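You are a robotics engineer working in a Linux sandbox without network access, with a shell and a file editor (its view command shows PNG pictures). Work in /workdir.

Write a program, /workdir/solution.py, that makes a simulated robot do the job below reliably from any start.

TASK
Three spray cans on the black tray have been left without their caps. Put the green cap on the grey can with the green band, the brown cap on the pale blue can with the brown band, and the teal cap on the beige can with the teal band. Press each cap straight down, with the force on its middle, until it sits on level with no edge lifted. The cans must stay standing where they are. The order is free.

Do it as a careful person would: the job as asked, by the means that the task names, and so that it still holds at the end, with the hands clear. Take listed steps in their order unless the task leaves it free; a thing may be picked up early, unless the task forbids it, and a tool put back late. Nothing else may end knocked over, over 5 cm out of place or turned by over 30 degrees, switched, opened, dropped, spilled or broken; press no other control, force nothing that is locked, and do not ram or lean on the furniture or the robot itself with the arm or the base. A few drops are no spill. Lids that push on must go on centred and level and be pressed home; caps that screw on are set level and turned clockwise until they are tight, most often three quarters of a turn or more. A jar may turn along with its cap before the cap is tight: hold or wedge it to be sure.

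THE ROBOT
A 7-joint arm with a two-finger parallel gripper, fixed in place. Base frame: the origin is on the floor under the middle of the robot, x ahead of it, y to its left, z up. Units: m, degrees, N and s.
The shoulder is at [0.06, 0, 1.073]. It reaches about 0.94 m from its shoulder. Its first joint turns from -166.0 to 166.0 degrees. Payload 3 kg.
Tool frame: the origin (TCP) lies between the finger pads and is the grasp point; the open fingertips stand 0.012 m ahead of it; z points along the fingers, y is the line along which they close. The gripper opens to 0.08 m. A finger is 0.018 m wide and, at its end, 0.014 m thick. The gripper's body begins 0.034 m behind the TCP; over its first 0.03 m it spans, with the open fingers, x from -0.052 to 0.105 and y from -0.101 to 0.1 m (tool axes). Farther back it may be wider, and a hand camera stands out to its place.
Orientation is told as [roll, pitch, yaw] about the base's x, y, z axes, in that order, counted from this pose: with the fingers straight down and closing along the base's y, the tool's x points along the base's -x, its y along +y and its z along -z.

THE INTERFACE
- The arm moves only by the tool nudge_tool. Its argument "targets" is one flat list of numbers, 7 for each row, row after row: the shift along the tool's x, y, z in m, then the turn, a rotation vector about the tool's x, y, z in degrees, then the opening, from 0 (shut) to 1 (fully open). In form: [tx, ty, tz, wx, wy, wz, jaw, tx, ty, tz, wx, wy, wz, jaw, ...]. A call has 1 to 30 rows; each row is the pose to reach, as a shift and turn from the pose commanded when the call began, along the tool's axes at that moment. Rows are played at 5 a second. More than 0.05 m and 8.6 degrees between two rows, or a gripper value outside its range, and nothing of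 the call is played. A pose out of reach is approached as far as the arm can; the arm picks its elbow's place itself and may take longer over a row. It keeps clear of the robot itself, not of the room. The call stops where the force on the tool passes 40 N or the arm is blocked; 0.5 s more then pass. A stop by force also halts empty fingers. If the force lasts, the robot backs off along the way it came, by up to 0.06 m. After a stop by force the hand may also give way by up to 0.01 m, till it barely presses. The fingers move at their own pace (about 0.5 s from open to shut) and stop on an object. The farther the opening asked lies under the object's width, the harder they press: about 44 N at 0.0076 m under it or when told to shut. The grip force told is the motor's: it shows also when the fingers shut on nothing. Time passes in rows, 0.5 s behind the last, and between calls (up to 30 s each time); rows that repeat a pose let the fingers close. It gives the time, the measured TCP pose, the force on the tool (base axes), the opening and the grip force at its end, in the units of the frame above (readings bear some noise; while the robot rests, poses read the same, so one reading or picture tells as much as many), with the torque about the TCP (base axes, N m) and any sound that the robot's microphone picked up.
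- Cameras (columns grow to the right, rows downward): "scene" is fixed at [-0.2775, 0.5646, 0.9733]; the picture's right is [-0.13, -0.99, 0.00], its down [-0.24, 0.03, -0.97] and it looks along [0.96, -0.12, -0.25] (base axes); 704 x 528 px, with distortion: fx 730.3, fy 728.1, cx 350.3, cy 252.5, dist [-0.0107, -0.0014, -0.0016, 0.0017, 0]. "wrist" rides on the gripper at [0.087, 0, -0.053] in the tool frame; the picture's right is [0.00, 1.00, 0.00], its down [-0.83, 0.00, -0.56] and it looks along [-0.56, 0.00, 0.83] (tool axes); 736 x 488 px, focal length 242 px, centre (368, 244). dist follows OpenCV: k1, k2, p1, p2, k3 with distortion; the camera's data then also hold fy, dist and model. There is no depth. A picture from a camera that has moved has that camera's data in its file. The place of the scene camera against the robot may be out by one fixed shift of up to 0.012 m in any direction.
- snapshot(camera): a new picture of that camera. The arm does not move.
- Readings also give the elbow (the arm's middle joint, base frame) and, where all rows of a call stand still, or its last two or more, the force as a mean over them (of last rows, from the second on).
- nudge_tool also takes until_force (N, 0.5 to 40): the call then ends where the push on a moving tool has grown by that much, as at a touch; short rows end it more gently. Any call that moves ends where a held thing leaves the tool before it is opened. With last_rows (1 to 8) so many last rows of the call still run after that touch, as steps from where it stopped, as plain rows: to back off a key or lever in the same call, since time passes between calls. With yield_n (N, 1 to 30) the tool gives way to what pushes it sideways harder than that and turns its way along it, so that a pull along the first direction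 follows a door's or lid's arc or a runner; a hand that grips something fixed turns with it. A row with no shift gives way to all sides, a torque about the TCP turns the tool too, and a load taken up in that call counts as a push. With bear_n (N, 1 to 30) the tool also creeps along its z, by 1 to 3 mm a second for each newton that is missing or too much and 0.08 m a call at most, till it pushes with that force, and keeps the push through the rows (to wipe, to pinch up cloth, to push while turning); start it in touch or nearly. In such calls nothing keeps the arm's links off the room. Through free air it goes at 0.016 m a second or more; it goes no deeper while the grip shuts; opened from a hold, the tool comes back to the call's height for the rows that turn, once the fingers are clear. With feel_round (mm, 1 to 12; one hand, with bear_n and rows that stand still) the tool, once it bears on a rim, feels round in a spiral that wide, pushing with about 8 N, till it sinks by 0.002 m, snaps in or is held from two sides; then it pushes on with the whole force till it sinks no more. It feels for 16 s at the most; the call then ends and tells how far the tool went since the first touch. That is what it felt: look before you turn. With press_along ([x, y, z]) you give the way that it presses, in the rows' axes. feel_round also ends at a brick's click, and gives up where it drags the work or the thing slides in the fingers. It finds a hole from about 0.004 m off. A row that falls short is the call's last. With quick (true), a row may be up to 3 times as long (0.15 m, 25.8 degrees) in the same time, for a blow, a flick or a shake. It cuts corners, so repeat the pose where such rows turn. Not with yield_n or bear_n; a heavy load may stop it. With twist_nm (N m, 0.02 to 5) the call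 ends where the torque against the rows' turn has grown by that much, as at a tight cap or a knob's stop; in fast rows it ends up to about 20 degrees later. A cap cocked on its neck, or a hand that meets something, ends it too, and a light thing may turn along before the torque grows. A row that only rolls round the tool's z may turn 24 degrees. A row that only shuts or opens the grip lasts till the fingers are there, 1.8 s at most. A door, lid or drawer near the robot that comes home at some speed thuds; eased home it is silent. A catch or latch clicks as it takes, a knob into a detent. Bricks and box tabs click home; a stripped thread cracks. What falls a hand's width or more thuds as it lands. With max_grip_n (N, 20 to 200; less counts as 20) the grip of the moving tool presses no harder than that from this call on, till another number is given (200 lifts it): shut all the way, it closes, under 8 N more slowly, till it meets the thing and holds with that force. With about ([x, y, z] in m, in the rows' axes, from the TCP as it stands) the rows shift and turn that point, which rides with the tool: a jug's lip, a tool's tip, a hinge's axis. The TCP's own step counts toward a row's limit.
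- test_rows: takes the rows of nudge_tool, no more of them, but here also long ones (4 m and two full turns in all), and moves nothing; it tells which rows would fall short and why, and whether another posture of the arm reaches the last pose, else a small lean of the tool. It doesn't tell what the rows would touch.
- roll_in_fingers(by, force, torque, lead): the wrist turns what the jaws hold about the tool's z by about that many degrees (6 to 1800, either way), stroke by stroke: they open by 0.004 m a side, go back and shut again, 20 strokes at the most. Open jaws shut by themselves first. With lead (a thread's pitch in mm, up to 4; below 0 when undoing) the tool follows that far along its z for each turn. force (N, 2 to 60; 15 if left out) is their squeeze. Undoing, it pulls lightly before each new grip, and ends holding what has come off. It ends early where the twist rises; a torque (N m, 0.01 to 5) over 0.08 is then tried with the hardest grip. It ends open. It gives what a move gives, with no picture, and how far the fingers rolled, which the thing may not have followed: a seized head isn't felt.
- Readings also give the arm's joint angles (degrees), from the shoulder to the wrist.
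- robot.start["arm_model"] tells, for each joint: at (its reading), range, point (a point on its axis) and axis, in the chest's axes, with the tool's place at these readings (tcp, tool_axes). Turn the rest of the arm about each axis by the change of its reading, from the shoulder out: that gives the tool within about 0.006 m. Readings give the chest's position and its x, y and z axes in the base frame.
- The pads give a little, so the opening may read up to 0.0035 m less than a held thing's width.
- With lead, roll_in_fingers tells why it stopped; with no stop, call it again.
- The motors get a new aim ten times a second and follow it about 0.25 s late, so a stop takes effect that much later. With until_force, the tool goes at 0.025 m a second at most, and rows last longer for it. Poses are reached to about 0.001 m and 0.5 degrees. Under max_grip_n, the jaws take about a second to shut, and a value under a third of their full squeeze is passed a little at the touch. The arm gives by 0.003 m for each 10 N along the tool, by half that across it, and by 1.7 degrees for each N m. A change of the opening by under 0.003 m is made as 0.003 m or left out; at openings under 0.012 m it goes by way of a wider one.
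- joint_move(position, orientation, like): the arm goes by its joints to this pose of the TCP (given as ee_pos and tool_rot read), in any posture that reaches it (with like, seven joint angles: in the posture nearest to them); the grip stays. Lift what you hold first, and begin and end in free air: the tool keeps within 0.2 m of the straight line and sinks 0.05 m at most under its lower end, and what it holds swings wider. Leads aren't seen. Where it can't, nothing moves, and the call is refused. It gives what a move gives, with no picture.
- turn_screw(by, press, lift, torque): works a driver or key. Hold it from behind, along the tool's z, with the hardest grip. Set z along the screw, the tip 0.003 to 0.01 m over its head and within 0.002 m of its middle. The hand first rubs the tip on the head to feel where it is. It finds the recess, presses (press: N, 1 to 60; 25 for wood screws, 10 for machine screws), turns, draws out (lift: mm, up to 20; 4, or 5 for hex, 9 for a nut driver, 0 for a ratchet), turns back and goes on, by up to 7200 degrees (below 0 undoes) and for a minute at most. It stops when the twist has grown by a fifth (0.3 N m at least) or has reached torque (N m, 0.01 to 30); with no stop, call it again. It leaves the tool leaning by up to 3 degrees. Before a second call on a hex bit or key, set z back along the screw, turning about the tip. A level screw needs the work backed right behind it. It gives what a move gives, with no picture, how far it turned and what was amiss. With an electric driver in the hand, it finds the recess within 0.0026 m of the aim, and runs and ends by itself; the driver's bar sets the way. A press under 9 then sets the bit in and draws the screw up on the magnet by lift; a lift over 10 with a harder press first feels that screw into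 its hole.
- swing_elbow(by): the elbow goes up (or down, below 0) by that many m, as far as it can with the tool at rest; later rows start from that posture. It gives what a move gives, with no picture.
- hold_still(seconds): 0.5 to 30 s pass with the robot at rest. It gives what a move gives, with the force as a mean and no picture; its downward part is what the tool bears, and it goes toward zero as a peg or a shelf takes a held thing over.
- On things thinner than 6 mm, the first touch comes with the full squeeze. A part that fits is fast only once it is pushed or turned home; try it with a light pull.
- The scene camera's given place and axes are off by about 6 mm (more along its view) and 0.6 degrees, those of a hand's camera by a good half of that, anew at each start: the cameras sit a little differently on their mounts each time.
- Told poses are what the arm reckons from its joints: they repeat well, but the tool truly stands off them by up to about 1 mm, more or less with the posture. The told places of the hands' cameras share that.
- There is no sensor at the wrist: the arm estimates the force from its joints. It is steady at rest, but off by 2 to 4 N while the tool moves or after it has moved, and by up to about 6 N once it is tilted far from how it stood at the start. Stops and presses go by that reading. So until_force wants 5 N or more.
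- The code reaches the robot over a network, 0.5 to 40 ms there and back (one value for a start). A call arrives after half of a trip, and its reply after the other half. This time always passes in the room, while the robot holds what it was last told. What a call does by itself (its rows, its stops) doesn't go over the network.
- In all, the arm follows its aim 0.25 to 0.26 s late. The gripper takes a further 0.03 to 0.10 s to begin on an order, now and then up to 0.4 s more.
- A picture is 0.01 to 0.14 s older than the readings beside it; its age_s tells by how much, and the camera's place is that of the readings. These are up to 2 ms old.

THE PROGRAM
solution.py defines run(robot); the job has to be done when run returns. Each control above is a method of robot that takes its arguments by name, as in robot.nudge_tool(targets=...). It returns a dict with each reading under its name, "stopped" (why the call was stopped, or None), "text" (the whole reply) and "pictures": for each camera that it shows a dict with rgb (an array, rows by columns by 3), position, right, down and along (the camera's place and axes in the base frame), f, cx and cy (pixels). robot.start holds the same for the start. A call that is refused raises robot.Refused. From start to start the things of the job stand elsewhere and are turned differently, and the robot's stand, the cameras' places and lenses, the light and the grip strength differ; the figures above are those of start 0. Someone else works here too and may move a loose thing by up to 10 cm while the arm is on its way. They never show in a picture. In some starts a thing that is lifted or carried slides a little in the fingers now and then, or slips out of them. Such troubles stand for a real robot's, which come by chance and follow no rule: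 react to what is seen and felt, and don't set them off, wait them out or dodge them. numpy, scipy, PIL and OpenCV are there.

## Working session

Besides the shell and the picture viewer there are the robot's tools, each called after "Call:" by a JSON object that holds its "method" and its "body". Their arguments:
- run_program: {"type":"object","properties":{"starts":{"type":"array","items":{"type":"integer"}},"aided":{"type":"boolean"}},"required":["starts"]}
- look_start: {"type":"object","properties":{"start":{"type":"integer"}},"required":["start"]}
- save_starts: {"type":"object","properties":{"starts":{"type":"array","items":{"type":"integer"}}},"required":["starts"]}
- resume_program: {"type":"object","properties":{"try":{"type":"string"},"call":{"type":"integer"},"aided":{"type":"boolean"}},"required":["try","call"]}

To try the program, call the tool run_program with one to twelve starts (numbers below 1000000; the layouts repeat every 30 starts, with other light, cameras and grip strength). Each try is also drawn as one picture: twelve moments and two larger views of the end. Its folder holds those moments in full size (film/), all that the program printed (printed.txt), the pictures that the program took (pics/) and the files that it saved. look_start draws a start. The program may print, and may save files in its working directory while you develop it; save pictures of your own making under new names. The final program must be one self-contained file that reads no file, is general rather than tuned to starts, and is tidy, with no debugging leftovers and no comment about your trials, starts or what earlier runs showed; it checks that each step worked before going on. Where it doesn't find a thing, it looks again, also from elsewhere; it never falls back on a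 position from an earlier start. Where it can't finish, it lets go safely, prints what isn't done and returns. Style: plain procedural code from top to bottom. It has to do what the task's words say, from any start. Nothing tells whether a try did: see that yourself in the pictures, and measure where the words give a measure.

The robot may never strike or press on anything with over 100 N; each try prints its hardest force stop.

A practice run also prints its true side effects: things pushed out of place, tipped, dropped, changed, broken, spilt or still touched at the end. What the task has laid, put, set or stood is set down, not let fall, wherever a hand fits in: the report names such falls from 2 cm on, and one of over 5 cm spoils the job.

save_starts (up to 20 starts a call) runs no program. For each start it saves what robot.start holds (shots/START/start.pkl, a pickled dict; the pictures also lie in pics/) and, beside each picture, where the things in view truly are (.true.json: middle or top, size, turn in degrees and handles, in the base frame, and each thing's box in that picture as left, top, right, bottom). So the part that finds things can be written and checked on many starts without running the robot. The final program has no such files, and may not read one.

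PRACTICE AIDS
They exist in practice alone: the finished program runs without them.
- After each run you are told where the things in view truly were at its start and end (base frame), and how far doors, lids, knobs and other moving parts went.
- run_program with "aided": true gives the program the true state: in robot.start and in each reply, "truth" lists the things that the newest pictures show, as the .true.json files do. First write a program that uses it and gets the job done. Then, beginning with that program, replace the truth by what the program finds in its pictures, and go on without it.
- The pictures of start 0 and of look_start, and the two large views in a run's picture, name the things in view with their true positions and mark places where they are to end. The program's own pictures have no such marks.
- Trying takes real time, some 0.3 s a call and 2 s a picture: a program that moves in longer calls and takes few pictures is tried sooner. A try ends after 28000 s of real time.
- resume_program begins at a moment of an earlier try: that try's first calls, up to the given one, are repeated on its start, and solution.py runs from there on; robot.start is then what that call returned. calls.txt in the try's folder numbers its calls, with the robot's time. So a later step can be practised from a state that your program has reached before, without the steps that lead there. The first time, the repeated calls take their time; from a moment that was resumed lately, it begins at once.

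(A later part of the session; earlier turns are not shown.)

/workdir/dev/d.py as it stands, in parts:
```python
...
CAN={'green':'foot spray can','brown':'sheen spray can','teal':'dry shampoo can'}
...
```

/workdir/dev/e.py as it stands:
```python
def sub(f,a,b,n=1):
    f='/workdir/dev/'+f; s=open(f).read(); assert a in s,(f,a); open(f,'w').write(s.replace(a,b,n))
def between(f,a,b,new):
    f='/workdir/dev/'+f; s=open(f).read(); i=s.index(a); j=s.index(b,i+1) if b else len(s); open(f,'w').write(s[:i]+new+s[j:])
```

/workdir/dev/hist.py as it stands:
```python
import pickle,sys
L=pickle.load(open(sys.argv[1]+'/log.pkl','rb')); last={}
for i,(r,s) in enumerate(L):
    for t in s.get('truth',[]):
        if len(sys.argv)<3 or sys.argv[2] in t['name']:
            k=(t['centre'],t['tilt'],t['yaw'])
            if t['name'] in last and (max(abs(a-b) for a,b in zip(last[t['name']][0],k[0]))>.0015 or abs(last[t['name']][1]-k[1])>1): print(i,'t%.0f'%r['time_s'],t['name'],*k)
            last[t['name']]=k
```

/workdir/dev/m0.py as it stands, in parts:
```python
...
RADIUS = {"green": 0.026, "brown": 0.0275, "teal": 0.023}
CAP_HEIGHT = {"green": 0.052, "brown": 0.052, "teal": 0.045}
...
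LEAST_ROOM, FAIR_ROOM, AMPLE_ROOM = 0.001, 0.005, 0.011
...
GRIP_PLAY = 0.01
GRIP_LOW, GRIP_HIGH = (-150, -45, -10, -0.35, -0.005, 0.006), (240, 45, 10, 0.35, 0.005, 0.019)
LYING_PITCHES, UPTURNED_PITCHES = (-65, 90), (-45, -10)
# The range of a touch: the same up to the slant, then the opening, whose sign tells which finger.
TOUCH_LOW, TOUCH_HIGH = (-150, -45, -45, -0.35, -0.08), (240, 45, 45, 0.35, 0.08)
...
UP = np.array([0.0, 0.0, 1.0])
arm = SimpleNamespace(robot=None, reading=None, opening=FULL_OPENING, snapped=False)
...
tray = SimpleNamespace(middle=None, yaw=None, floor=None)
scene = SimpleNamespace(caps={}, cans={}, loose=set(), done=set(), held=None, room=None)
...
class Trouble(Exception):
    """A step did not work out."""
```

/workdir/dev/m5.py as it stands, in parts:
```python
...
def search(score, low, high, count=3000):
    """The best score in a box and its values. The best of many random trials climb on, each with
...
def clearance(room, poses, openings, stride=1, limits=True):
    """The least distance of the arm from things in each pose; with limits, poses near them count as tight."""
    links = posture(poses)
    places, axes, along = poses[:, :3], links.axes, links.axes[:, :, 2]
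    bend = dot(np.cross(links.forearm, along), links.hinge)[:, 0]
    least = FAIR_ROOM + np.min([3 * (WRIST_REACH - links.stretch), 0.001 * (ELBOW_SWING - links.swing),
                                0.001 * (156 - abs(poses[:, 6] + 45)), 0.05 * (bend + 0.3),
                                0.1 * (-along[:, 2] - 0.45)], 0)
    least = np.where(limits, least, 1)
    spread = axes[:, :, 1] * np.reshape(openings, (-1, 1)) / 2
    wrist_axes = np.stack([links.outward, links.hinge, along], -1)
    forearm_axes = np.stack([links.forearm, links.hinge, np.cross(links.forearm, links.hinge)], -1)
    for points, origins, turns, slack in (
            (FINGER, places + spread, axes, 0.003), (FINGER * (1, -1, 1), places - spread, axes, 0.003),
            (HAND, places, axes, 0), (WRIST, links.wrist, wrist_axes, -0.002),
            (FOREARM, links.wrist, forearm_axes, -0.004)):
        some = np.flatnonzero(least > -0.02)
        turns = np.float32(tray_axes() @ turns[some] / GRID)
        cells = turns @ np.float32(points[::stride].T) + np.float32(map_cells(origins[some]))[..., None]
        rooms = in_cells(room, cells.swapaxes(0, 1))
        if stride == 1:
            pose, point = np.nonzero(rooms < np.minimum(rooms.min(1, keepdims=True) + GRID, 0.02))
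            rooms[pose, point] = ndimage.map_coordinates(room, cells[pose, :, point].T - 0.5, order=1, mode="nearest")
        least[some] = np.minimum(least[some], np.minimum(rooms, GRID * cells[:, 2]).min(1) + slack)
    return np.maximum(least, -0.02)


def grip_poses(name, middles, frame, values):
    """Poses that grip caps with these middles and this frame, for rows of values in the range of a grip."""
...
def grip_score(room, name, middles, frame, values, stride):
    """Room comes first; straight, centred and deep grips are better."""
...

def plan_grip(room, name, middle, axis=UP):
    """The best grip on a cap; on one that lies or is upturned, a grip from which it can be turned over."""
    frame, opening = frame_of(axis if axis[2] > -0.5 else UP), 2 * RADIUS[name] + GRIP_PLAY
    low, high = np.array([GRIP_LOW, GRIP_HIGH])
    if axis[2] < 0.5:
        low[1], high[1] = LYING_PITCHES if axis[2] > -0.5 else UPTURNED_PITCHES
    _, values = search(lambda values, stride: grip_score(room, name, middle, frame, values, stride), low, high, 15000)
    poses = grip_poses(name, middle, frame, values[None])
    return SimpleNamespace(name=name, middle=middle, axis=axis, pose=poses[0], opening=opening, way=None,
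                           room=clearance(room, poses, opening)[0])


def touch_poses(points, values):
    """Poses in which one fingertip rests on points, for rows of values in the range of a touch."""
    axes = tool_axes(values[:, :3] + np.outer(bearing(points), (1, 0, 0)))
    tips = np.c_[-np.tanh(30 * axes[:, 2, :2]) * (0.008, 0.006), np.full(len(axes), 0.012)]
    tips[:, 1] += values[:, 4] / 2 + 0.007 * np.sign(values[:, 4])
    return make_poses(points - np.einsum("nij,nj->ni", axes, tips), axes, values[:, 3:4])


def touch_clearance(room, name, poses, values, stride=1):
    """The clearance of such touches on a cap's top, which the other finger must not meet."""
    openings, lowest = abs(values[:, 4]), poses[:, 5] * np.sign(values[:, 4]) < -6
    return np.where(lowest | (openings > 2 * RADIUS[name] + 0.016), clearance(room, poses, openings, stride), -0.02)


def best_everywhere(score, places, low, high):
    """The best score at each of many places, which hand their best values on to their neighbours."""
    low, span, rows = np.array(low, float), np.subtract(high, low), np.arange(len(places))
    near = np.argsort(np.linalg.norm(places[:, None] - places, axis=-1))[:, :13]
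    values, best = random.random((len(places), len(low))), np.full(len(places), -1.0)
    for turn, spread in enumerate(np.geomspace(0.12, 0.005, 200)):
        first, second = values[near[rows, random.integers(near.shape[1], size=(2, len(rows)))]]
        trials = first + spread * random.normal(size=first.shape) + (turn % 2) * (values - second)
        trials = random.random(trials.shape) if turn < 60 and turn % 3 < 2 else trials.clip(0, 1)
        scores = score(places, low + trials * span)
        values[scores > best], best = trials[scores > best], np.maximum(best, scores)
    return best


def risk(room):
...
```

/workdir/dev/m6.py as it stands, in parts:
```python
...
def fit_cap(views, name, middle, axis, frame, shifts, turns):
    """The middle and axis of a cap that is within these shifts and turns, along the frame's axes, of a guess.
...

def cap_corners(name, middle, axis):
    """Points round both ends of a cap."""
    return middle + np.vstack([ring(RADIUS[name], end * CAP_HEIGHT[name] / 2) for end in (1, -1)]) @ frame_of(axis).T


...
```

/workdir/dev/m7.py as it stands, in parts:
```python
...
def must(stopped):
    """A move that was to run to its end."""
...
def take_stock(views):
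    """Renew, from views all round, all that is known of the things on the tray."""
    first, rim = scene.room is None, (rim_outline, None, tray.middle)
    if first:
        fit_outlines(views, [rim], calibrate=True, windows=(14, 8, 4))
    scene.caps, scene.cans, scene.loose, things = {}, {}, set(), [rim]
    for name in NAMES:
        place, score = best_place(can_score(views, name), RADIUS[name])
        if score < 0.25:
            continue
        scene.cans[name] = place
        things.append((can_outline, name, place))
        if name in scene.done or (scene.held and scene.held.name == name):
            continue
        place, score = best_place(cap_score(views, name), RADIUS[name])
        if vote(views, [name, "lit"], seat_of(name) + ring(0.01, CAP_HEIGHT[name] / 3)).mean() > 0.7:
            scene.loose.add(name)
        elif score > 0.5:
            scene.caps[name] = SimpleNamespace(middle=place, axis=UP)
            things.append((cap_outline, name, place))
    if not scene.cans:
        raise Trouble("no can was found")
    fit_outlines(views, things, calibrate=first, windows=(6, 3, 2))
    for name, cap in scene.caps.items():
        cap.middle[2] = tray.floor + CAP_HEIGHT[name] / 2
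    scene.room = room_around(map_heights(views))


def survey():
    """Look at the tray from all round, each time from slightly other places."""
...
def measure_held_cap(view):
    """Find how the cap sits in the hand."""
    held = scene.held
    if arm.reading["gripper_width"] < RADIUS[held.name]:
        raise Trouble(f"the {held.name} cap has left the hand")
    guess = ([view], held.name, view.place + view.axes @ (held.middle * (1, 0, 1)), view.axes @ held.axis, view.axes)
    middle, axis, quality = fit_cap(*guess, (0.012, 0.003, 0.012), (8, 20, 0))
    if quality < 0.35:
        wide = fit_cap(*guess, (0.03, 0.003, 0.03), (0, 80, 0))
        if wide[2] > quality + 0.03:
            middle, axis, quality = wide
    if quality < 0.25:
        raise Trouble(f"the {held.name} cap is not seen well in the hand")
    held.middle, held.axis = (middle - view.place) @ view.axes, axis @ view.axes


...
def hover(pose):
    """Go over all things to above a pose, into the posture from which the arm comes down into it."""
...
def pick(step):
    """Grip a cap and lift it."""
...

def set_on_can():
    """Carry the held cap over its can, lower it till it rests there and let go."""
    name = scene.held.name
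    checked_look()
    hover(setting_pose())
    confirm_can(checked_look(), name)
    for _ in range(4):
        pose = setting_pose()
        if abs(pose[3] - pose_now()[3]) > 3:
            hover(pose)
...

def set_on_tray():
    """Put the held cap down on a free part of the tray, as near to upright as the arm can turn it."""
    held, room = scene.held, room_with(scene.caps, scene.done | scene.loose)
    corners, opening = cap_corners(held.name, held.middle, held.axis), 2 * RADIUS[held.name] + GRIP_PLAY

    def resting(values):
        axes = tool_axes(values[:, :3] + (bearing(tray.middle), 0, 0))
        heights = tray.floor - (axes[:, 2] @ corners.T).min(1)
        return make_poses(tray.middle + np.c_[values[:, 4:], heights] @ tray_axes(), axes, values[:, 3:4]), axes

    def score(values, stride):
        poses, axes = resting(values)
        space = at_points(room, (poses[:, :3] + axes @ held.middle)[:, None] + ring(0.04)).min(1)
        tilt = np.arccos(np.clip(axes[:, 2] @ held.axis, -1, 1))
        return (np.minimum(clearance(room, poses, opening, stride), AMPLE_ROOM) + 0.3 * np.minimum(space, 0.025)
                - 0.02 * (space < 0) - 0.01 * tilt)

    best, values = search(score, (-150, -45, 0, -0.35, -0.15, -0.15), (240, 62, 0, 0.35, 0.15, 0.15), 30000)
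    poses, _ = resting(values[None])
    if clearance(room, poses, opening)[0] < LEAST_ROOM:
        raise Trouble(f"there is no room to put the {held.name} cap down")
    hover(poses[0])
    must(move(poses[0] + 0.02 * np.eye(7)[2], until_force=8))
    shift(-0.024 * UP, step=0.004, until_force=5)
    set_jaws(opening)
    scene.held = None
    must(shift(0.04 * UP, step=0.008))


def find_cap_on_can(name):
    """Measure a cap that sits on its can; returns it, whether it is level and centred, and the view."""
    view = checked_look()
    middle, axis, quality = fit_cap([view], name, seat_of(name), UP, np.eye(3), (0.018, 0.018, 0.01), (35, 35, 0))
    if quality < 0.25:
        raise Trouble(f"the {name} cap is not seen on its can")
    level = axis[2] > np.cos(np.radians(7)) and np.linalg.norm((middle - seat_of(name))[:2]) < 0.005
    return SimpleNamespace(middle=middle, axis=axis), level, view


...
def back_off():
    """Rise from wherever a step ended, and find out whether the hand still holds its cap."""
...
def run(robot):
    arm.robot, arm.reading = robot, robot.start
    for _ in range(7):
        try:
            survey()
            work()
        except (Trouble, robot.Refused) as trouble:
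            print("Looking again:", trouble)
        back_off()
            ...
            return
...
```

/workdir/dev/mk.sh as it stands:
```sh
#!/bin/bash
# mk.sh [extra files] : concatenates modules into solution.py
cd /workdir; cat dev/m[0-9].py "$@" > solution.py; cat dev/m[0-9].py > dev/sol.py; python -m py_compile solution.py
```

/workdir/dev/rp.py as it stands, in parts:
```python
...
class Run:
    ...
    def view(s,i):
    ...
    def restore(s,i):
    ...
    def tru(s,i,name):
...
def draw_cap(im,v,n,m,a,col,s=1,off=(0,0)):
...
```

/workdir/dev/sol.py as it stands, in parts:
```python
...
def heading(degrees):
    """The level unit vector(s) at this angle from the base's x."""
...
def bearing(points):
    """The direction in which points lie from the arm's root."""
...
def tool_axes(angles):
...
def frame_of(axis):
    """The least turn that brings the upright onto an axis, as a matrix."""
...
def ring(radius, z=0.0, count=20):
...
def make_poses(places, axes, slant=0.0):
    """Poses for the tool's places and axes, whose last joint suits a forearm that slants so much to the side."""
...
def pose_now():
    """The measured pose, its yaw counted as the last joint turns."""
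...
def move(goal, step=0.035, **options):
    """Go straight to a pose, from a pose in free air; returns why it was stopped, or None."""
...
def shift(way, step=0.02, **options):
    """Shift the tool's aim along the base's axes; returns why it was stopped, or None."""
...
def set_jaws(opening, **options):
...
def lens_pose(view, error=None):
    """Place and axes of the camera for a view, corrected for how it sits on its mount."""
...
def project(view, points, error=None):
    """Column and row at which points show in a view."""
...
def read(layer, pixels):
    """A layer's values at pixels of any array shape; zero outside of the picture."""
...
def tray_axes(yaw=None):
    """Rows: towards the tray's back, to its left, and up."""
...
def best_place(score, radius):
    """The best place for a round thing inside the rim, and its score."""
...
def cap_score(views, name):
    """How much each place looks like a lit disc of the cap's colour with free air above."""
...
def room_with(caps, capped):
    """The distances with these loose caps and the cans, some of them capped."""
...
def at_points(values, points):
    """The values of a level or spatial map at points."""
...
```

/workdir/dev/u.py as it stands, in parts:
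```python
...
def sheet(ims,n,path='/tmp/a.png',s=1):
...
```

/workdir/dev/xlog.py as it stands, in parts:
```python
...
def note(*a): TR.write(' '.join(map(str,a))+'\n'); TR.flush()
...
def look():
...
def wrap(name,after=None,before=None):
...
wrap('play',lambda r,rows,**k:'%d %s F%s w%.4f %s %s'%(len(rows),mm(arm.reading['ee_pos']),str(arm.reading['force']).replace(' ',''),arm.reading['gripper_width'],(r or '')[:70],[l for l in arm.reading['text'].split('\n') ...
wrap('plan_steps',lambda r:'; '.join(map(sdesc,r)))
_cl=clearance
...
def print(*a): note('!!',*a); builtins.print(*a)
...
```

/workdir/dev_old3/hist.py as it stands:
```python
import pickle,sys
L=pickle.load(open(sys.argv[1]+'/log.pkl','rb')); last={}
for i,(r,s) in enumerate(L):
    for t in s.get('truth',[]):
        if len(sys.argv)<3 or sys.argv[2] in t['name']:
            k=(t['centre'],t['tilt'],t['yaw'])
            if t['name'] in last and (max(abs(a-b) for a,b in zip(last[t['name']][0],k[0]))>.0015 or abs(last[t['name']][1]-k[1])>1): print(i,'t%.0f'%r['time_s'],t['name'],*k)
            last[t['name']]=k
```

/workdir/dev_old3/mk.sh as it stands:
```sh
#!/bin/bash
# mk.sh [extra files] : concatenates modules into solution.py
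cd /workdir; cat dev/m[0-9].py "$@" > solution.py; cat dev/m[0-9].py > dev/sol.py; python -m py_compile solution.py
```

```bash
cd /workdir/dev; for s in 86 82; do grep -E "^pick|set_on_tray|^\{|best_place|survey|stopped" ../runs/021_start$s/trace.txt | cut -c1-230 | tail -16; done; cat > t27.py <<'E'
from rp import *
ims=[]
for run in ('021_start86','021_start82'):
  r=Run(run); n=len(r.L); print(n)
  for i in (n-10,n-8,n-6,n-3):
    v=r.restore(i); c=S.project(v,np.array(r.tru(i,CAN['teal']+' cap')['centre'])/2+np.array(r.tru(i,CAN['green']+' cap')['centre'])/2).astype(int)
    x0,y0=min(max(c[0]-65,0),600),min(max(c[1]-65,0),350)
    ims.append(cv2.resize(np.uint8(np.clip(v.rgb*1.3,0,255))[y0:y0+130,x0:x0+130],None,fx=3,fy=3,interpolation=cv2.INTER_CUBIC))
sheet(ims,4)
E
python t27.py
```

```text
  survey floor 0.5667 cam [-3.4,0.2,0.3,-1.4,2.2,4.8] caps {'green': '[760.4,68.7,592.7]', 'brown': '[769.2,-16.0,592.7]', 'teal': '[685.3,78.7,589.2]'} cans {'green': '[655.6,181.3]', 'brown': '[648.6,4.1]', 'teal': '[559.6,98.2]
pick teal  r6 [-108, -10, -2, 110]
  play 7 [656.1,93.2,610.2] F[-2.5,-1.4,3.4] w0.0481 stopped in row 7: the force on the tool changed by as much as was aske 
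  set_on_tray [  0.656   0.094   0.65   47.8    -0.6     0.    -28.7  ]
{'name': 'dry shampoo can cap', 'centre': [0.648, 0.087, 0.588], 'size': [0.046, 0.046, 0.045], 'yaw': 148.0, 'tilt': 0, 'foot_top_z': [0.566, 0.611]}
pick green  r10 [2, -20, 6, -46]
  play 7 [728.3,96.9,626.6] F[-2.4,-1.2,0.7] w0.0528 stopped in row 6: the force on the tool changed by as much as was aske 
  set_on_tray [ 7.280e-01  9.700e-02  6.670e-01 -1.181e+02  2.320e+01  2.000e-01
{'name': 'foot spray can cap', 'centre': [0.712, 0.088, 0.592], 'size': [0.052, 0.052, 0.052], 'yaw': -150.0, 'tilt': 90, 'foot_top_z': [0.566, 0.618]}
  best_place 0.77
  best_place 0.63
  best_place 0.75
  best_place 0.90
  best_place 0.73
  best_place 0.90
  survey floor 0.5667 cam [-3.4,0.2,0.3,-1.4,2.2,4.8] caps {'green': '[713.8,86.7,592.7]', 'brown': '[769.3,-15.3,592.7]', 'teal': '[648.5,87.0,589.2]'} cans {'green': '[655.6,181.9]', 'brown': '[648.7,5.0]', 'teal': '[559.8,98.9]
  survey floor 0.5662 cam [-0.0,0.3,-1.0,0.3,1.9,7.5] caps {'green': '[487.7,586.6,592.2]', 'brown': '[553.8,533.0,592.2]', 'teal': '[427.7,540.7,588.7]'} cans {'green': '[338.0,594.3]', 'brown': '[411.6,387.9]', 'teal': '[347.9,4
pick teal  r11 [150, -10, 0, -146]
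  play 7 [431.7,517.5,607.4] F[-0.2,0.1,1.4] w0.0483 stopped in row 7: the force on the tool changed by as much as was aske 
  set_on_tray [ 0.432  0.517  0.647 11.5   33.     0.    20.7  ]
{'name': 'dry shampoo can cap', 'centre': [0.452, 0.517, 0.589], 'size': [0.046, 0.046, 0.045], 'yaw': -109.0, 'tilt': 90, 'foot_top_z': [0.556, 0.621]}
pick green  r11 [43, -25, 0, -72]
  play 7 [456.4,588.5,612.8] F[0.7,0.4,1.6] w0.0522 stopped in row 7: the force on the tool changed by as much as was aske 
  set_on_tray [  0.456   0.588   0.653 -71.     27.7     0.2    73.3  ]
{'name': 'foot spray can cap', 'centre': [0.46, 0.582, 0.592], 'size': [0.052, 0.052, 0.052], 'yaw': -159.0, 'tilt': 90, 'foot_top_z': [0.555, 0.629]}
  best_place 0.66
  best_place 0.65
  best_place 0.34
  best_place 0.89
  best_place 0.71
  best_place 0.79
  survey floor 0.5662 cam [-0.0,0.3,-1.0,0.3,1.9,7.5] caps {'green': '[459.7,582.5,592.2]', 'brown': '[553.7,533.0,592.2]', 'teal': '[451.7,518.0,588.7]'} cans {'green': '[338.0,594.3]', 'brown': '[411.5,388.0]', 'teal': '[348.0,4
32
32
```

View /tmp/a.png

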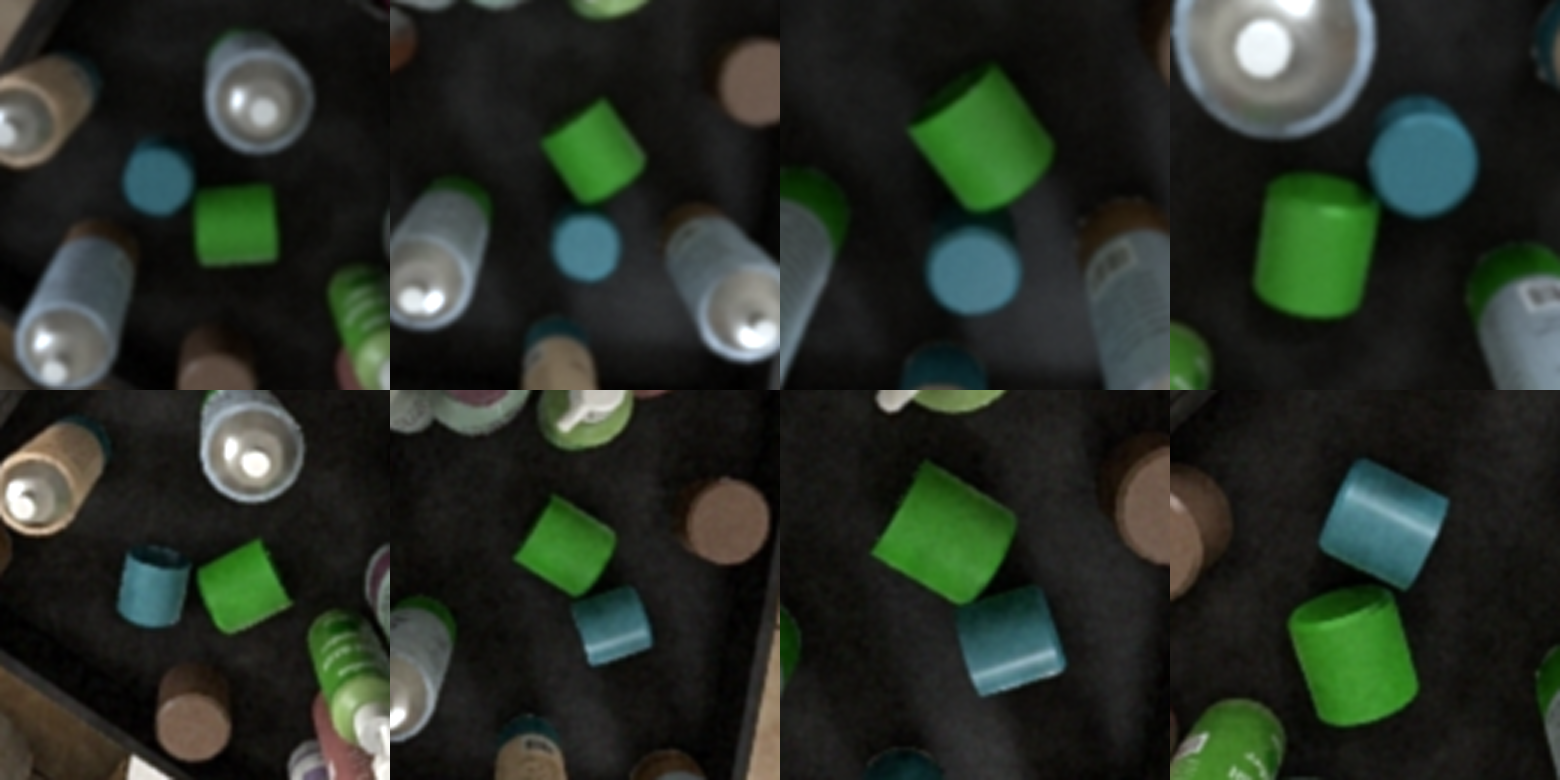

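```bash
cd /workdir/dev; python - <<'E'
from e import *
sub('m0.py','LYING_PITCHES, UPTURNED_PITCHES = (-65, 90), (-45, -10)\n','')
between('m5.py','def plan_grip(','def touch_poses(','''def plan_grip(room, name, middle, axis=UP):
    """The best grip on a cap. One that lies or is upturned is taken at a slant if possible, so as to turn it over."""
    frame, opening = frame_of(axis if axis[2] > -0.5 else UP), 2 * RADIUS[name] + GRIP_PLAY
    low, high = np.array([GRIP_LOW, GRIP_HIGH])
    ranges = [(-45, 45)] if axis[2] > 0.5 else [(-50, 50), (-90, 90)] if axis[2] > -0.5 else [(38, 48), (-45, 45)]
    for low[1], high[1] in ranges:
        _, values = search(lambda values, stride: grip_score(room, name, middle, frame, values, stride), low, high, 15000)
        poses = grip_poses(name, middle, frame, values[None])
        least = clearance(room, poses, opening)[0]
        if least > FAIR_ROOM - 0.001:
            break
    return SimpleNamespace(name=name, middle=middle, axis=axis, pose=poses[0], opening=opening, way=None, room=least)


def plan_put_down(room, held):
    """A pose that puts the held cap on the tray: upright if possible, or else lying ready for a slanted grip."""
    corners, opening = cap_corners(held.name, held.middle, held.axis), 2 * RADIUS[held.name] + GRIP_PLAY

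    def resting(values):
        axes = tool_axes(values[:, :3] + (bearing(tray.middle), 0, 0))
        heights = tray.floor - (axes[:, 2] @ corners.T).min(1)
        return make_poses(tray.middle + np.c_[values[:, 4:], heights] @ tray_axes(), axes, values[:, 3:4]), axes

    def score(values, stride):
        poses, axes = resting(values)
        middles, (x, y, z) = poses[:, :3] + axes @ held.middle, (axes @ held.axis).T
        middles[:, 2], yaws = tray.floor + RADIUS[held.name], np.degrees(np.arctan2(y, x))
        regrips = make_poses(middles + 0.01 * heading(yaws), tool_axes(np.c_[yaws, 45 + 0 * z, 0 * z]))
        least = np.min([clearance(room, poses, opening, stride), at_points(room, middles[:, None] + ring(0.04)).min(1),
                        np.where(z > 0.85, 1, clearance(room, regrips, opening, stride)), AMPLE_ROOM + 0 * z], 0)
        return least + 0.004 * (z > 0.85) + 0.007 * (z > -0.45) - 0.002 * abs(z) * np.hypot(x, y)

    _, values = search(score, (-150, -45, 0, -0.35, -0.15, -0.15), (240, 50, 0, 0.35, 0.15, 0.15), 60000)
    poses, _ = resting(values[None])
    if clearance(room, poses, opening)[0] < LEAST_ROOM:
        raise Trouble(f"there is no room to put the {held.name} cap down")
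    return poses[0]


''')
between('m7.py','def set_on_tray(','def find_cap_on_can(','''def set_on_tray():
    """Put the held cap down on a free part of the tray."""
    pose = plan_put_down(room_with(scene.caps, scene.done | scene.loose), scene.held)
    hover(pose)
    must(move(pose + 0.02 * np.eye(7)[2], until_force=8))
    shift(-0.024 * UP, step=0.004, until_force=5)
    set_jaws(2 * RADIUS[scene.held.name] + GRIP_PLAY)
    scene.held = None
    must(shift(0.04 * UP, step=0.008))


''')
sub('m5.py','0.1 * (-along[:, 2] - 0.45)','0.1 * (-along[:, 2] - 0.55)')
sub('m6.py','def cap_corners(','''def find_lie(views, name, place):
    """How the cap at a place rests on the tray: upright, upturned or on its side."""
    middle = place + (tray.floor + CAP_HEIGHT[name] / 2) * UP
    shown = [np.mean(read(view.open * getattr(view, name), project(view, middle + ring(0.8 * RADIUS[name]))))
             / np.linalg.norm(lens_pose(view)[0] - middle) ** 0.3 for view in views]
    views = [views[index] for index in np.argsort(shown)[-4:]]
    fits = [fit_cap(views, name, middle, axis, np.eye(3), (0.008, 0.008, 0), (0, 0, 0)) for axis in (UP, -UP)]
    middle = place + (tray.floor + RADIUS[name]) * UP
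    fits.append(fit_cap(views, name, middle, heading(0), np.eye(3), (0.008, 0.008, 0), (0, 0, 180)))
    return fits


def cap_corners(''')
E
./mk.sh dev/xlog.py; cat > t28.py <<'E'
from rp import *
import time
def test(run,last):
  r=Run(run); n=len(r.L); r.restore(min(last+1,n-1)); V=[r.view(i) for i in range(last-9,last+1)]
  for name in S.NAMES:
    t=r.tru(last,CAN[name]+' cap')
    if t['centre'][2]>.62: continue
    pl,sc=S.best_place(S.cap_score(V,name),S.RADIUS[name]); t0=time.time()
    F=S.find_lie(V,name,pl); print(run,name,'tilt',t['tilt'],'sc %.2f'%sc,[round(float(f[2]),2) for f in F],'yaw %.0f'%np.degrees(np.arctan2(F[2][1][1],F[2][1][0])),((max(F,key=lambda f:f[2])[0]-t['centre'])*1000).round(1),'%.0fs'%(time.time()-t0))
if __name__=='__main__':
  for a in sys.argv[1:]:
    run,last=a.split(':'); test(run,int(last))
E
python t28.py 021_start86:31 021_start82:31 020_start89:11 016_start69:11
```

```text
021_start86 green tilt 90 sc 0.63 [0.32, 0.31, 0.44] yaw 38 [2.5 0.4 0.7] 7s
021_start86 brown tilt 0 sc 0.90 [0.56, 0.53, 0.22] yaw 0 [-0.1 -0.   0.7] 7s
021_start86 teal tilt 0 sc 0.90 [0.58, 0.56, 0.23] yaw -0 [ 0.5 -0.2  1.2] 7s
021_start82 green tilt 90 sc 0.65 [0.32, 0.32, 0.47] yaw -69 [-0.1 -0.4  0.2] 7s
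021_start82 brown tilt 0 sc 0.89 [0.58, 0.53, 0.18] yaw 0 [-0.6 -0.1  0.2] 7s
021_start82 teal tilt 90 sc 0.79 [0.34, 0.31, 0.44] yaw -19 [0.  0.4 0.2] 8s
020_start89 green tilt 0 sc 0.83 [0.58, 0.55, 0.15] yaw 0 [ 1.4 -1.7  0. ] 7s
020_start89 brown tilt 0 sc 0.88 [0.56, 0.5, 0.18] yaw 0 [ 0.3 -1.4  0. ] 7s
020_start89 teal tilt 0 sc 0.91 [0.58, 0.55, 0.23] yaw 0 [ 0.8 -1.   0.5] 7s
016_start69 green tilt 0 sc 0.76 [0.61, 0.57, 0.15] yaw 0 [ 0.9 -0.5 -0.4] 7s
016_start69 brown tilt 0 sc 0.85 [0.61, 0.57, 0.18] yaw -0 [ 1.3  0.  -0.4] 8s
016_start69 teal tilt 0 sc 0.84 [0.61, 0.58, 0.19] yaw -0 [ 1.1 -0.3  0.1] 7s
```

```bash
cd /workdir/dev; python - <<'E'
from e import *
sub('m6.py','''    return fits


def cap_corners''','''    middle, axis, _ = max(fits, key=lambda fit: fit[2] + 0.01 * fit[1][2])
    return SimpleNamespace(middle=middle, axis=axis)


def cap_corners''')
sub('m7.py','''        cap.middle[2] = tray.floor + CAP_HEIGHT[name] / 2
''','''        scene.caps[name] = find_lie(views, name, cap.middle)
''')
sub('m7.py','elif score > 0.5:','elif score > 0.4:')
sub('m7.py','''            set_on_can()
        elif''','''            if scene.held.axis[2] > -0.6:
                return set_on_tray()
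            set_on_can()
        elif''')
sub('xlog.py',"wrap('plan_steps'","wrap('set_on_tray',lambda r:str(pose_now().round(2).tolist())); wrap('find_lie',lambda r,v,n,p:'%s %s true %s'%(n,r.axis.round(2),(tru(n) or {}).get('tilt')))\nwrap('plan_steps'")
E
cat > x4.py <<'E'

def _run(robot):
    arm.robot, arm.reading = robot, robot.start
    survey()
    for name in ('teal','green'):
        cap=scene.caps[name]
        others={o:c for o,c in scene.caps.items() if o!=name}
        step=plan_grip(room_with(others,set()),name,cap.middle,-cap.axis); step.axis=cap.axis
        if step.room<.003: continue
        pick(step); look(); scene.held.axis=-scene.held.axis; set_on_tray(); look(); back_off()
        t=tru(name); note(t)
        scene.caps[name]=SimpleNamespace(middle=np.array(t['centre']),axis=heading(0))
    survey()
E
./mk.sh dev/xlog.py dev/x4.py
```

```text
(no output)
```

Call:
{"method": "resume_program", "body": {"try": "runs/021_start82", "call": 92, "aided": true}}

```text
start 82: the program ran to its end; ended at 249 s after 46 calls; force stops 0; side effects: green can/cap tipped; dry shampoo can/cap tipped; picture: runs/022_start82/film.png
truly, at the start (base frame, m): foot spray can middle [0.338, 0.594, 0.649], turned -166.0 degrees; sheen spray can middle [0.412, 0.387, 0.644], turned 171.0 degrees; dry shampoo can middle [0.348, 0.477, 0.643], turned -2.0 degrees; dry shampoo can button middle [0.348, 0.477, 0.727], slid to -0.0 (shut 0.0, open 0.003); sheen spray can button middle [0.412, 0.387, 0.73], slid to -0.0 (shut 0.0, open 0.003); foot spray can button middle [0.338, 0.594, 0.74], slid to -0.0 (shut 0.0, open 0.003); toothbrush middle [0.282, 0.656, 0.664], turned 12.0 degrees; toothbrush middle [0.252, 0.669, 0.664], turned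 -60.0 degrees; dry shampoo can cap middle [0.428, 0.541, 0.588], turned 45.0 degrees; toothbrush middle [0.304, 0.681, 0.664], turned 85.0 degrees; dental floss box middle [0.192, 0.59, 0.583], turned 47.0 degrees; toothbrush middle [0.255, 0.701, 0.664], turned -131.0 degrees; toothbrush middle [0.287, 0.709, 0.664], turned 157.0 degrees; foam cleanser bottle pump middle [0.517, 0.65, 0.731], slid to -0.0 (shut 0.0, open 0.014); sun lotion bottle flip lid middle [0.479, 0.694, 0.747], turned to -0.0 degrees (shut 0.0, open 150.0); face mist bottle spray button middle [0.331, 0.747, 0.724], slid to -0.0 (shut 0.0, open 0.005)
truly, at the end (base frame, m): foot spray can middle [0.338, 0.594, 0.649], turned -166.0 degrees; sheen spray can middle [0.412, 0.387, 0.644], turned 171.0 degrees; dry shampoo can middle [0.348, 0.477, 0.643], turned -2.0 degrees; foot spray can button middle [0.338, 0.594, 0.74], slid to -0.0 (shut 0.0, open 0.003); dry shampoo can button middle [0.348, 0.477, 0.727], slid to -0.0 (shut 0.0, open 0.003); sun lotion bottle flip lid middle [0.479, 0.694, 0.747], turned to -0.0 degrees (shut 0.0, open 150.0); setting spray can cap middle [0.434, 0.726, 0.719], turned 5.0 degrees; toothbrush middle [0.282, 0.656, 0.664], turned 12.0 degrees; face mist bottle spray button middle [0.331, 0.747, 0.724], slid to -0.0 (shut 0.0, open 0.005); toothbrush middle [0.304, 0.681, 0.664], turned 85.0 degrees; foam cleanser bottle pump middle [0.517, 0.65, 0.731], slid to -0.0 (shut 0.0, open 0.014); toothbrush middle [0.252, 0.669, 0.664], turned -60.0 degrees; toothbrush middle [0.287, 0.709, 0.664], turned 157.0 degrees; sheen spray can button middle [0.412, 0.387, 0.73], slid to -0.0 (shut 0.0, open 0.003); toothbrush middle [0.255, 0.701, 0.664], turned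 -131.0 degrees; coffee scrub tube middle [0.383, 0.715, 0.663], turned 80.0 degrees
truly, parts that move: dry shampoo can button slides from 0 (shut) to 3 (open) mm: -0 at the start, -0 to -0 on the way, -0 at the end; sheen spray can button slides from 0 (shut) to 3 (open) mm: -0 at the start, -0 to -0 on the way, -0 at the end; foot spray can button slides from 0 (shut) to 3 (open) mm: -0 at the start, -0 to -0 on the way, -0 at the end; foam cleanser bottle pump slides from 0 (shut) to 14 (open) mm: -0 at the start, -0 to -0 on the way, -0 at the end; sun lotion bottle flip lid turns from 0 (shut) to 150 (open) degrees: -0 at the start, -0 to -0 on the way, -0 at the end; face mist bottle spray button slides from 0 (shut) to 5 (open) mm: -0 at the start, -0 to -0 on the way, -0 at the end; body oil spray spray button slides from 0 (shut) to 5 (open) mm: -0 at the start, -0 to -0 on the way, -0 at the end; leave-in spray spray button slides from 0 (shut) to 5 (open) mm: -0 at the start, -0 to -0 on the way, -0 at the end
```

```bash
cd /workdir/dev; grep -E "find_lie|^pick" ../runs/022_start82/trace.txt | cut -c1-200; cat > t29.py <<'E'
from rp import *
r=Run('022_start82'); r.restore(13); caps=dict(S.scene.caps); print(S.tray.yaw,S.bearing(S.tray.middle))
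for name in ('teal','green'):
  for oth in (1,0):
    room=S.room_with({o:c for o,c in caps.items() if o!=name and oth},set()); out=[]
    for a in range(0,360,45):
        g=S.plan_grip(room,name,caps[name].middle,S.heading(a+np.degrees(np.arctan2(caps[name].axis[1],caps[name].axis[0]))))
        ax=g.axis@S.tool_axes(g.pose[3:6]); out.append('%d:r%.0f th%.0f p%.0f'%(a,g.room*1000,np.degrees(np.arctan2(ax[0],-ax[2])),g.pose[4]))
    print(name,oth,out)
E
python t29.py
```

```text
  find_lie green [ 0.36 -0.93  0.  ] true None
  find_lie brown [0. 0. 1.] true None
  find_lie teal [ 0.95 -0.32  0.  ] true None
  find_lie green [ 0.36 -0.93  0.  ] true None
  find_lie brown [0. 0. 1.] true None
  find_lie teal [ 0.95 -0.31  0.  ] true None
45.02140751836806 60.16666093884238
teal 1 ['0:r4 th-70 p20', '45:r4 th80 p-10', '90:r10 th-88 p2', '135:r3 th-80 p9', '180:r-3 th-69 p20', '225:r11 th-90 p0', '270:r9 th-90 p0', '315:r2 th-77 p13']
teal 0 ['0:r7 th-50 p40', '45:r11 th77 p-13', '90:r10 th-71 p19', '135:r9 th-90 p-0', '180:r11 th-90 p0', '225:r11 th-90 p0', '270:r10 th-90 p0', '315:r9 th-66 p23']
green 1 ['0:r4 th50 p-40', '45:r-11 th-90 p0', '90:r4 th-90 p0', '135:r5 th-90 p0', '180:r-2 th-90 p0', '225:r-5 th-83 p6', '270:r2 th77 p-13', '315:r5 th90 p-0']
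green 0 ['0:r11 th-45 p45', '45:r1 th-74 p13', '90:r6 th90 p-0', '135:r5 th-90 p0', '180:r-3 th-90 p-0', '225:r-4 th-90 p-0', '270:r11 th88 p-2', '315:r11 th90 p-0']
```

```bash
cd /workdir/dev; python - <<'E'
from e import *
sub('m7.py','for _ in range(7):','for _ in range(12):')
E
./mk.sh dev/xlog.py
```

```text
(no output)
```

Call:
{"method": "resume_program", "body": {"try": "runs/021_start82", "call": 92, "aided": true}}

```text
start 82: the program ran to its end; ended at 981 s after 412 calls; force stops 0; side effects: dry shampoo can/cap tipped; picture: runs/023_start82/film.png
truly, at the start (base frame, m): foot spray can middle [0.338, 0.594, 0.649], turned -166.0 degrees; sheen spray can middle [0.412, 0.387, 0.644], turned 171.0 degrees; dry shampoo can middle [0.348, 0.477, 0.643], turned -2.0 degrees; dry shampoo can button middle [0.348, 0.477, 0.727], slid to -0.0 (shut 0.0, open 0.003); sheen spray can button middle [0.412, 0.387, 0.73], slid to -0.0 (shut 0.0, open 0.003); foot spray can button middle [0.338, 0.594, 0.74], slid to -0.0 (shut 0.0, open 0.003); toothbrush middle [0.282, 0.656, 0.664], turned 12.0 degrees; toothbrush middle [0.252, 0.669, 0.664], turned -60.0 degrees; dry shampoo can cap middle [0.428, 0.541, 0.588], turned 45.0 degrees; toothbrush middle [0.304, 0.681, 0.664], turned 85.0 degrees; dental floss box middle [0.192, 0.59, 0.583], turned 47.0 degrees; toothbrush middle [0.255, 0.701, 0.664], turned -131.0 degrees; toothbrush middle [0.287, 0.709, 0.664], turned 157.0 degrees; foam cleanser bottle pump middle [0.517, 0.65, 0.731], slid to -0.0 (shut 0.0, open 0.014); sun lotion bottle flip lid middle [0.479, 0.694, 0.747], turned to -0.0 degrees (shut 0.0, open 150.0); face mist bottle spray button middle [0.331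, 0.747, 0.724], slid to -0.0 (shut 0.0, open 0.005)
truly, at the end (base frame, m): foot spray can middle [0.338, 0.594, 0.649], turned -166.0 degrees; sheen spray can middle [0.412, 0.388, 0.644], turned 171.0 degrees; dry shampoo can middle [0.348, 0.477, 0.643], turned -2.0 degrees; body oil spray spray button middle [0.581, 0.651, 0.764], slid to -0.0 (shut 0.0, open 0.005); foot spray can cap middle [0.338, 0.594, 0.745], turned 67.0 degrees; leave-in spray spray button middle [0.629, 0.624, 0.759], slid to -0.0 (shut 0.0, open 0.005); sheen spray can cap middle [0.412, 0.388, 0.735], turned 45.0 degrees; foam cleanser bottle pump middle [0.517, 0.65, 0.731], slid to -0.0 (shut 0.0, open 0.014); sun lotion bottle flip lid middle [0.479, 0.694, 0.747], turned to -0.0 degrees (shut 0.0, open 150.0); dry shampoo can button middle [0.348, 0.477, 0.727], slid to -0.0 (shut 0.0, open 0.003); setting spray can cap middle [0.434, 0.726, 0.719], turned 5.0 degrees; body oil spray middle [0.581, 0.651, 0.658], turned 35.0 degrees; face mist bottle spray button middle [0.331, 0.747, 0.724], slid to -0.0 (shut 0.0, open 0.005); leave-in spray middle [0.629, 0.624, 0.656], turned -115.0 degrees; sun lotion bottle middle [0.479, 0.694, 0.654], turned -5.0 degrees; foam cleanser bottle middle [0.52, 0.651, 0.634], turned -85.0 degrees
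truly, parts that move: dry shampoo can button slides from 0 (shut) to 3 (open) mm: -0 at the start, -0 to -0 on the way, -0 at the end; sheen spray can button slides from 0 (shut) to 3 (open) mm: -0 at the start, -0 to -0 on the way, -0 at the end; foot spray can button slides from 0 (shut) to 3 (open) mm: -0 at the start, -0 to -0 on the way, -0 at the end; foam cleanser bottle pump slides from 0 (shut) to 14 (open) mm: -0 at the start, -0 to -0 on the way, -0 at the end; sun lotion bottle flip lid turns from 0 (shut) to 150 (open) degrees: -0 at the start, -0 to -0 on the way, -0 at the end; face mist bottle spray button slides from 0 (shut) to 5 (open) mm: -0 at the start, -0 to -0 on the way, -0 at the end; body oil spray spray button slides from 0 (shut) to 5 (open) mm: -0 at the start, -0 to -0 on the way, -0 at the end; leave-in spray spray button slides from 0 (shut) to 5 (open) mm: -0 at the start, -0 to -0 on the way, -0 at the end
Looking again: stopped in row 5: the held thing left the tool; the commanded pose is now the measured one
Looking again: there is no room over the can
Looking again: stopped in row 7: the force on the tool changed by as much as was asked; the commanded pose now lies on the row's line, as far along as the tool got
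Looking again: stopped in row 7: the force on the tool changed by as much as was asked; the commanded pose now lies on the row's line, as far along as the tool got
Looking again: stopped in row 7: the force on the tool changed by as much as was asked; the commanded pose now lies on the row's line, as far along as the tool got
Looking again: stopped in row 7: the force on the tool changed by as much as was asked; the commanded pose now lies on the row's line, as far along as the tool got
Looking again: stopped in row 7: the force on the tool changed by as much as was asked; the commanded pose now lies on the row's line, as far along as the tool got
Looking again: stopped in row 7: the force on the tool changed by as much as was asked; the commanded pose now lies on the row's line, as far along as the tool got
Looking again: stopped in row 5: the held thing left the tool; the commanded pose is now the measured one
Looking again: the teal cap is not seen well in the hand
Looking again: stopped in row 5: the held thing left the tool; the commanded pose is now the measured one
Not done: the teal cap is not pressed onto its can.
```

```bash
cd /workdir; grep -E -B2 "^!!" runs/023_start82/trace.txt | cut -c1-130 | head -24; echo; grep -E "find_lie|^pick|^drag|^set_on|set_on_tray|^press|^!!" runs/023_start82/trace.txt | cut -c1-75 | uniq; python dev/hist.py runs/023_start82 'dry shampoo can cap' | cut -c1-80
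```

```text
  play 3 [461.1,578.8,600.2] F[0.5,0.0,0.7] w0.0518  
  play 9 [461.0,578.5,714.1] F[0.2,0.9,-0.6] w0.0276 stopped in row 5: the held thing left the tool; the commanded pose is  
!! Looking again: stopped in row 5: the held thing left the tool; the commanded pose is now the measured one
--
  look 36
  fit_cap green d[-2.9,0.0,-4.2] tilt19.5 q0.47 | err [0.9,-1.3,5.9] tilt 109.2 true 90
!! Looking again: there is no room over the can
--
  play 5 [454.1,515.0,852.7] F[1.5,-0.5,0.5] w0.0514  
  play 7 [455.1,516.1,644.6] F[0.7,1.5,1.5] w0.0514 stopped in row 7: the force on the tool changed by as much as was aske 
!! Looking again: stopped in row 7: the force on the tool changed by as much as was asked; the commanded pose now lies on the row'
--
  play 5 [457.2,514.5,852.7] F[1.4,0.6,0.5] w0.0514  
  play 7 [458.6,515.6,650.0] F[1.3,1.1,-0.5] w0.0514 stopped in row 7: the force on the tool changed by as much as was aske 
!! Looking again: stopped in row 7: the force on the tool changed by as much as was asked; the commanded pose now lies on the row'
--
  play 5 [459.3,514.0,852.0] F[0.5,0.6,0.8] w0.0511  
  play 7 [458.0,514.2,648.3] F[0.2,-0.5,1.6] w0.0514 stopped in row 7: the force on the tool changed by as much as was aske 
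!! Looking again: stopped in row 7: the force on the tool changed by as much as was asked; the commanded pose now lies on the row'
--
  play 5 [456.7,514.1,853.5] F[1.6,0.0,0.2] w0.0511  
  play 7 [457.9,514.5,646.1] F[1.1,-1.0,-0.1] w0.0511 stopped in row 7: the force on the tool changed by as much as was aske 
!! Looking again: stopped in row 7: the force on the tool changed by as much as was asked; the commanded pose now lies on the row'
--

  find_lie green [ 0.36 -0.93  0.  ] true None
  find_lie brown [0. 0. 1.] true None
  find_lie teal [ 0.95 -0.31  0.  ] true None
pick green  r7 [71, -40, 2, -120]
!! Looking again: stopped in row 5: the held thing left the tool; the comma
  find_lie green [ 0.44 -0.9   0.  ] true None
  find_lie brown [0. 0. 1.] true None
  find_lie teal [ 0.95 -0.31  0.  ] true None
pick brown  r7 [-111, 25, 0, 87]
set_on_can brown
press brown
pick green  r7 [68, -40, 0, -124]
set_on_can green
!! Looking again: there is no room over the can
  find_lie teal [ 0.93 -0.35  0.  ] true None
!! Looking again: stopped in row 7: the force on the tool changed by as muc
  find_lie teal [ 0.95 -0.31  0.  ] true None
!! Looking again: stopped in row 7: the force on the tool changed by as muc
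  find_lie teal [ 0.94 -0.33  0.  ] true None
!! Looking again: stopped in row 7: the force on the tool changed by as muc
  find_lie teal [ 0.95 -0.31  0.  ] true None
!! Looking again: stopped in row 7: the force on the tool changed by as muc
  find_lie teal [-0.96  0.3   0.  ] true None
!! Looking again: stopped in row 7: the force on the tool changed by as muc
  find_lie teal [ 0.95 -0.32  0.  ] true None
!! Looking again: stopped in row 7: the force on the tool changed by as muc
  find_lie teal [ 0.94 -0.34  0.  ] true None
  set_on_tray [0.5, 0.57, 0.65, -77.0, 38.9, 0.0, 60.0]
  find_lie green [0. 0. 1.] true None
  find_lie teal [ 0.95 -0.32  0.  ] true None
pick green  r11 [38, -15, 0, -61]
!! Looking again: stopped in row 5: the held thing left the tool; the comma
  find_lie green [0. 0. 1.] true None
  find_lie teal [ 0.96 -0.29  0.  ] true None
pick green  r11 [21, -7, 0, -11]
set_on_can green
press green
pick teal  r8 [-79, 37, -17, 53]
set_on_can teal
!! Looking again: the teal cap is not seen well in the hand
!! Looking again: stopped in row 5: the held thing left the tool; the comma
!! Not done: the teal cap is not pressed onto its can.
48 t461 dry shampoo can cap [0.454, 0.516, 0.589] 90 -108.0
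141 t968 dry shampoo can cap [0.455, 0.516, 0.844] 92 -108.0
142 t973 dry shampoo can cap [0.355, 0.568, 0.994] 73 -106.0
143 t977 dry shampoo can cap [0.499, 0.493, 0.994] 73 24.0
```

```bash
cd /workdir/dev; grep -A3 "^set_on_can teal" ../runs/023_start82/trace.txt | cut -c1-150; grep -B7 "^set_on_can teal" ../runs/023_start82/trace.txt | cut -c1-150; cat > t27.py <<'E'
from rp import *
ims=[]
for run,idx,n in (('023_start82',(35,36),'green'),('023_start82',(140,141),'teal')):
  r=Run(run)
  for i in idx:
    v=r.restore(i); t=r.tru(i,CAN[n]+' cap'); c=S.project(v,np.array(t['centre'])).astype(int)
    x0,y0=max(c[0]-100,0),min(max(c[1]-90,0),288)
    im=cv2.resize(np.uint8(np.clip(v.rgb*1.3,0,255))[y0:y0+200,x0:x0+200],None,fx=2,fy=2)
    if S.scene.held:
        h=S.scene.held; print(i,h.middle*1000,h.axis,(t['centre']-v.place)@v.axes*1000,S.UP@v.axes); draw_cap(im,v,n,v.place+v.axes@h.middle,v.axes@h.axis,(255,0,0),2,(x0,y0))
    else:
        c=S.scene.caps[n]; draw_cap(im,v,n,c.middle,c.axis,(255,0,0),2,(x0,y0))
    ims.append(im)
sheet(ims,4)
E
python t27.py
```

```text
set_on_can teal
  look 141
  fit_cap teal d[-11.3,1.5,-5.5] tilt20.2 q0.17 | err [11.5,-3.8,-1.9] tilt 109.3 true 92
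  fit_cap teal d[-15.4,1.3,-3.6] tilt36.9 q0.22 | err [13.0,-5.7,-5.7] tilt 125.3 true 92
  play 3 [454.6,518.0,637.6] F[1.2,-0.8,0.0] w0.0560  
  look 140
  fit_cap teal d[0.4,0.5,0.0] tilt0.0 q0.40 | err [0.7,0.6,1.1] tilt 90.0 true 90
  room [7.6] q7 [51.6] stretch [0.7096]
  play 9 [455.0,518.0,596.8] F[0.2,-1.6,0.1] w0.0560  
  play 3 [455.0,518.0,596.8] F[0.6,-1.3,-0.2] w0.0483  
  play 9 [456.0,517.5,851.9] F[0.0,-1.8,-0.8] w0.0479  
set_on_can teal
36 [-1.327  0.    10.625] [ 0.767 -0.021 -0.642] [-1.681  0.366 11.925] [-0.638 -0.005 -0.77 ]
141 [-3.593 -0.     6.459] [-0.77   0.056 -0.636] [-4.392  0.049  7.189] [ 0.6   -0.238 -0.763]
```

View /tmp/a.png

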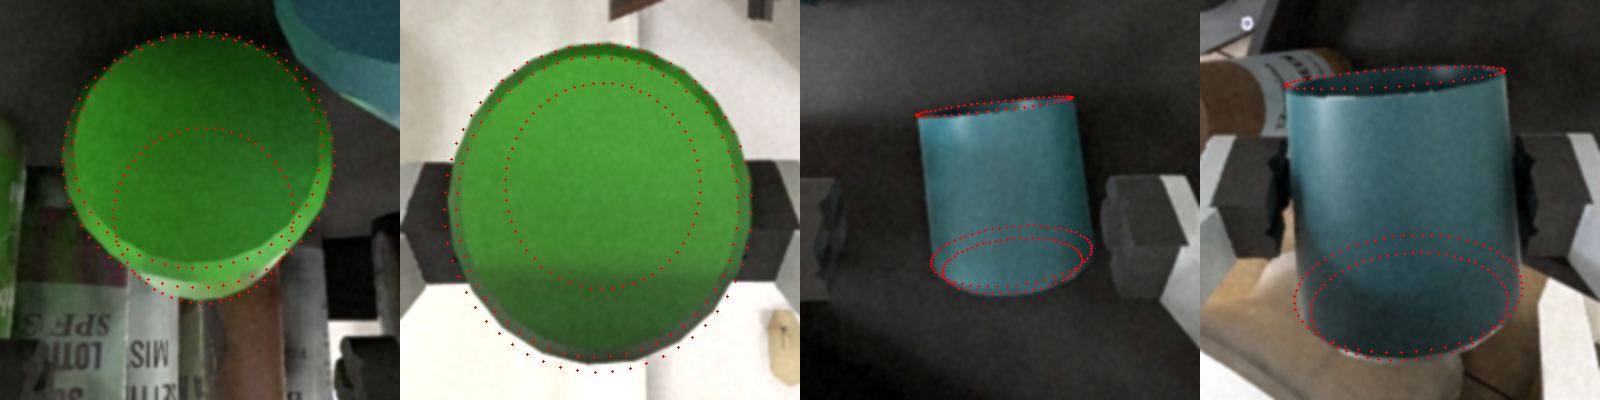

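```bash
cd /workdir/dev; python - <<'E'
from e import *
between('m7.py','    middle, axis, quality = fit_cap(*guess, (0.012','    held.middle, held.axis = (middle','''    middle, axis, quality = fit_cap(*guess, (0.012, 0.003, 0.012), (0, 0, 0))
    if quality < 0.38:
        turned = fit_cap(*guess, (0.025, 0.003, 0.025), (8, 70, 0))
        if turned[2] > max(quality + 0.03, 0.3):
            middle, axis, quality = turned
    if quality < 0.1:
        raise Trouble(f"the {held.name} cap is not seen well in the hand")
''')
sub('m5.py','''        least = np.min([clearance(room, poses, opening, stride), at_points(room, middles[:, None] + ring(0.04)).min(1),
''','''        least = np.min([clearance(room, poses, opening, stride), at_points(room, middles[:, None] + spot).min(1),
''')
sub('m5.py','''2 * RADIUS[held.name] + GRIP_PLAY

    def resting''','''2 * RADIUS[held.name] + GRIP_PLAY
    spot = np.vstack([ring(0.04), ring(0.015, count=4)])

    def resting''')
E
cat > x4.py <<'E'

def _run(robot):
    arm.robot, arm.reading = robot, robot.start
    name='teal'
    for k in range(5):
        try:
            survey(); cap=scene.caps[name]; t=tru(name)
            if k and abs(cap.axis[2])>.9 and was_lying: break
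            was_lying=abs(cap.axis[2])<.1
            others={o:c for o,c in scene.caps.items() if o!=name}
            step=plan_grip(room_with(others,set()),name,cap.middle,-cap.axis); step.axis=cap.axis
            if step.room<.002: break
            pick(step); look(); scene.held.axis=-scene.held.axis; set_on_tray(); look(); note(tru(name))
        except Trouble as e: print(e)
        back_off()
E
./mk.sh dev/xlog.py dev/x4.py
```

```text
(no output)
```

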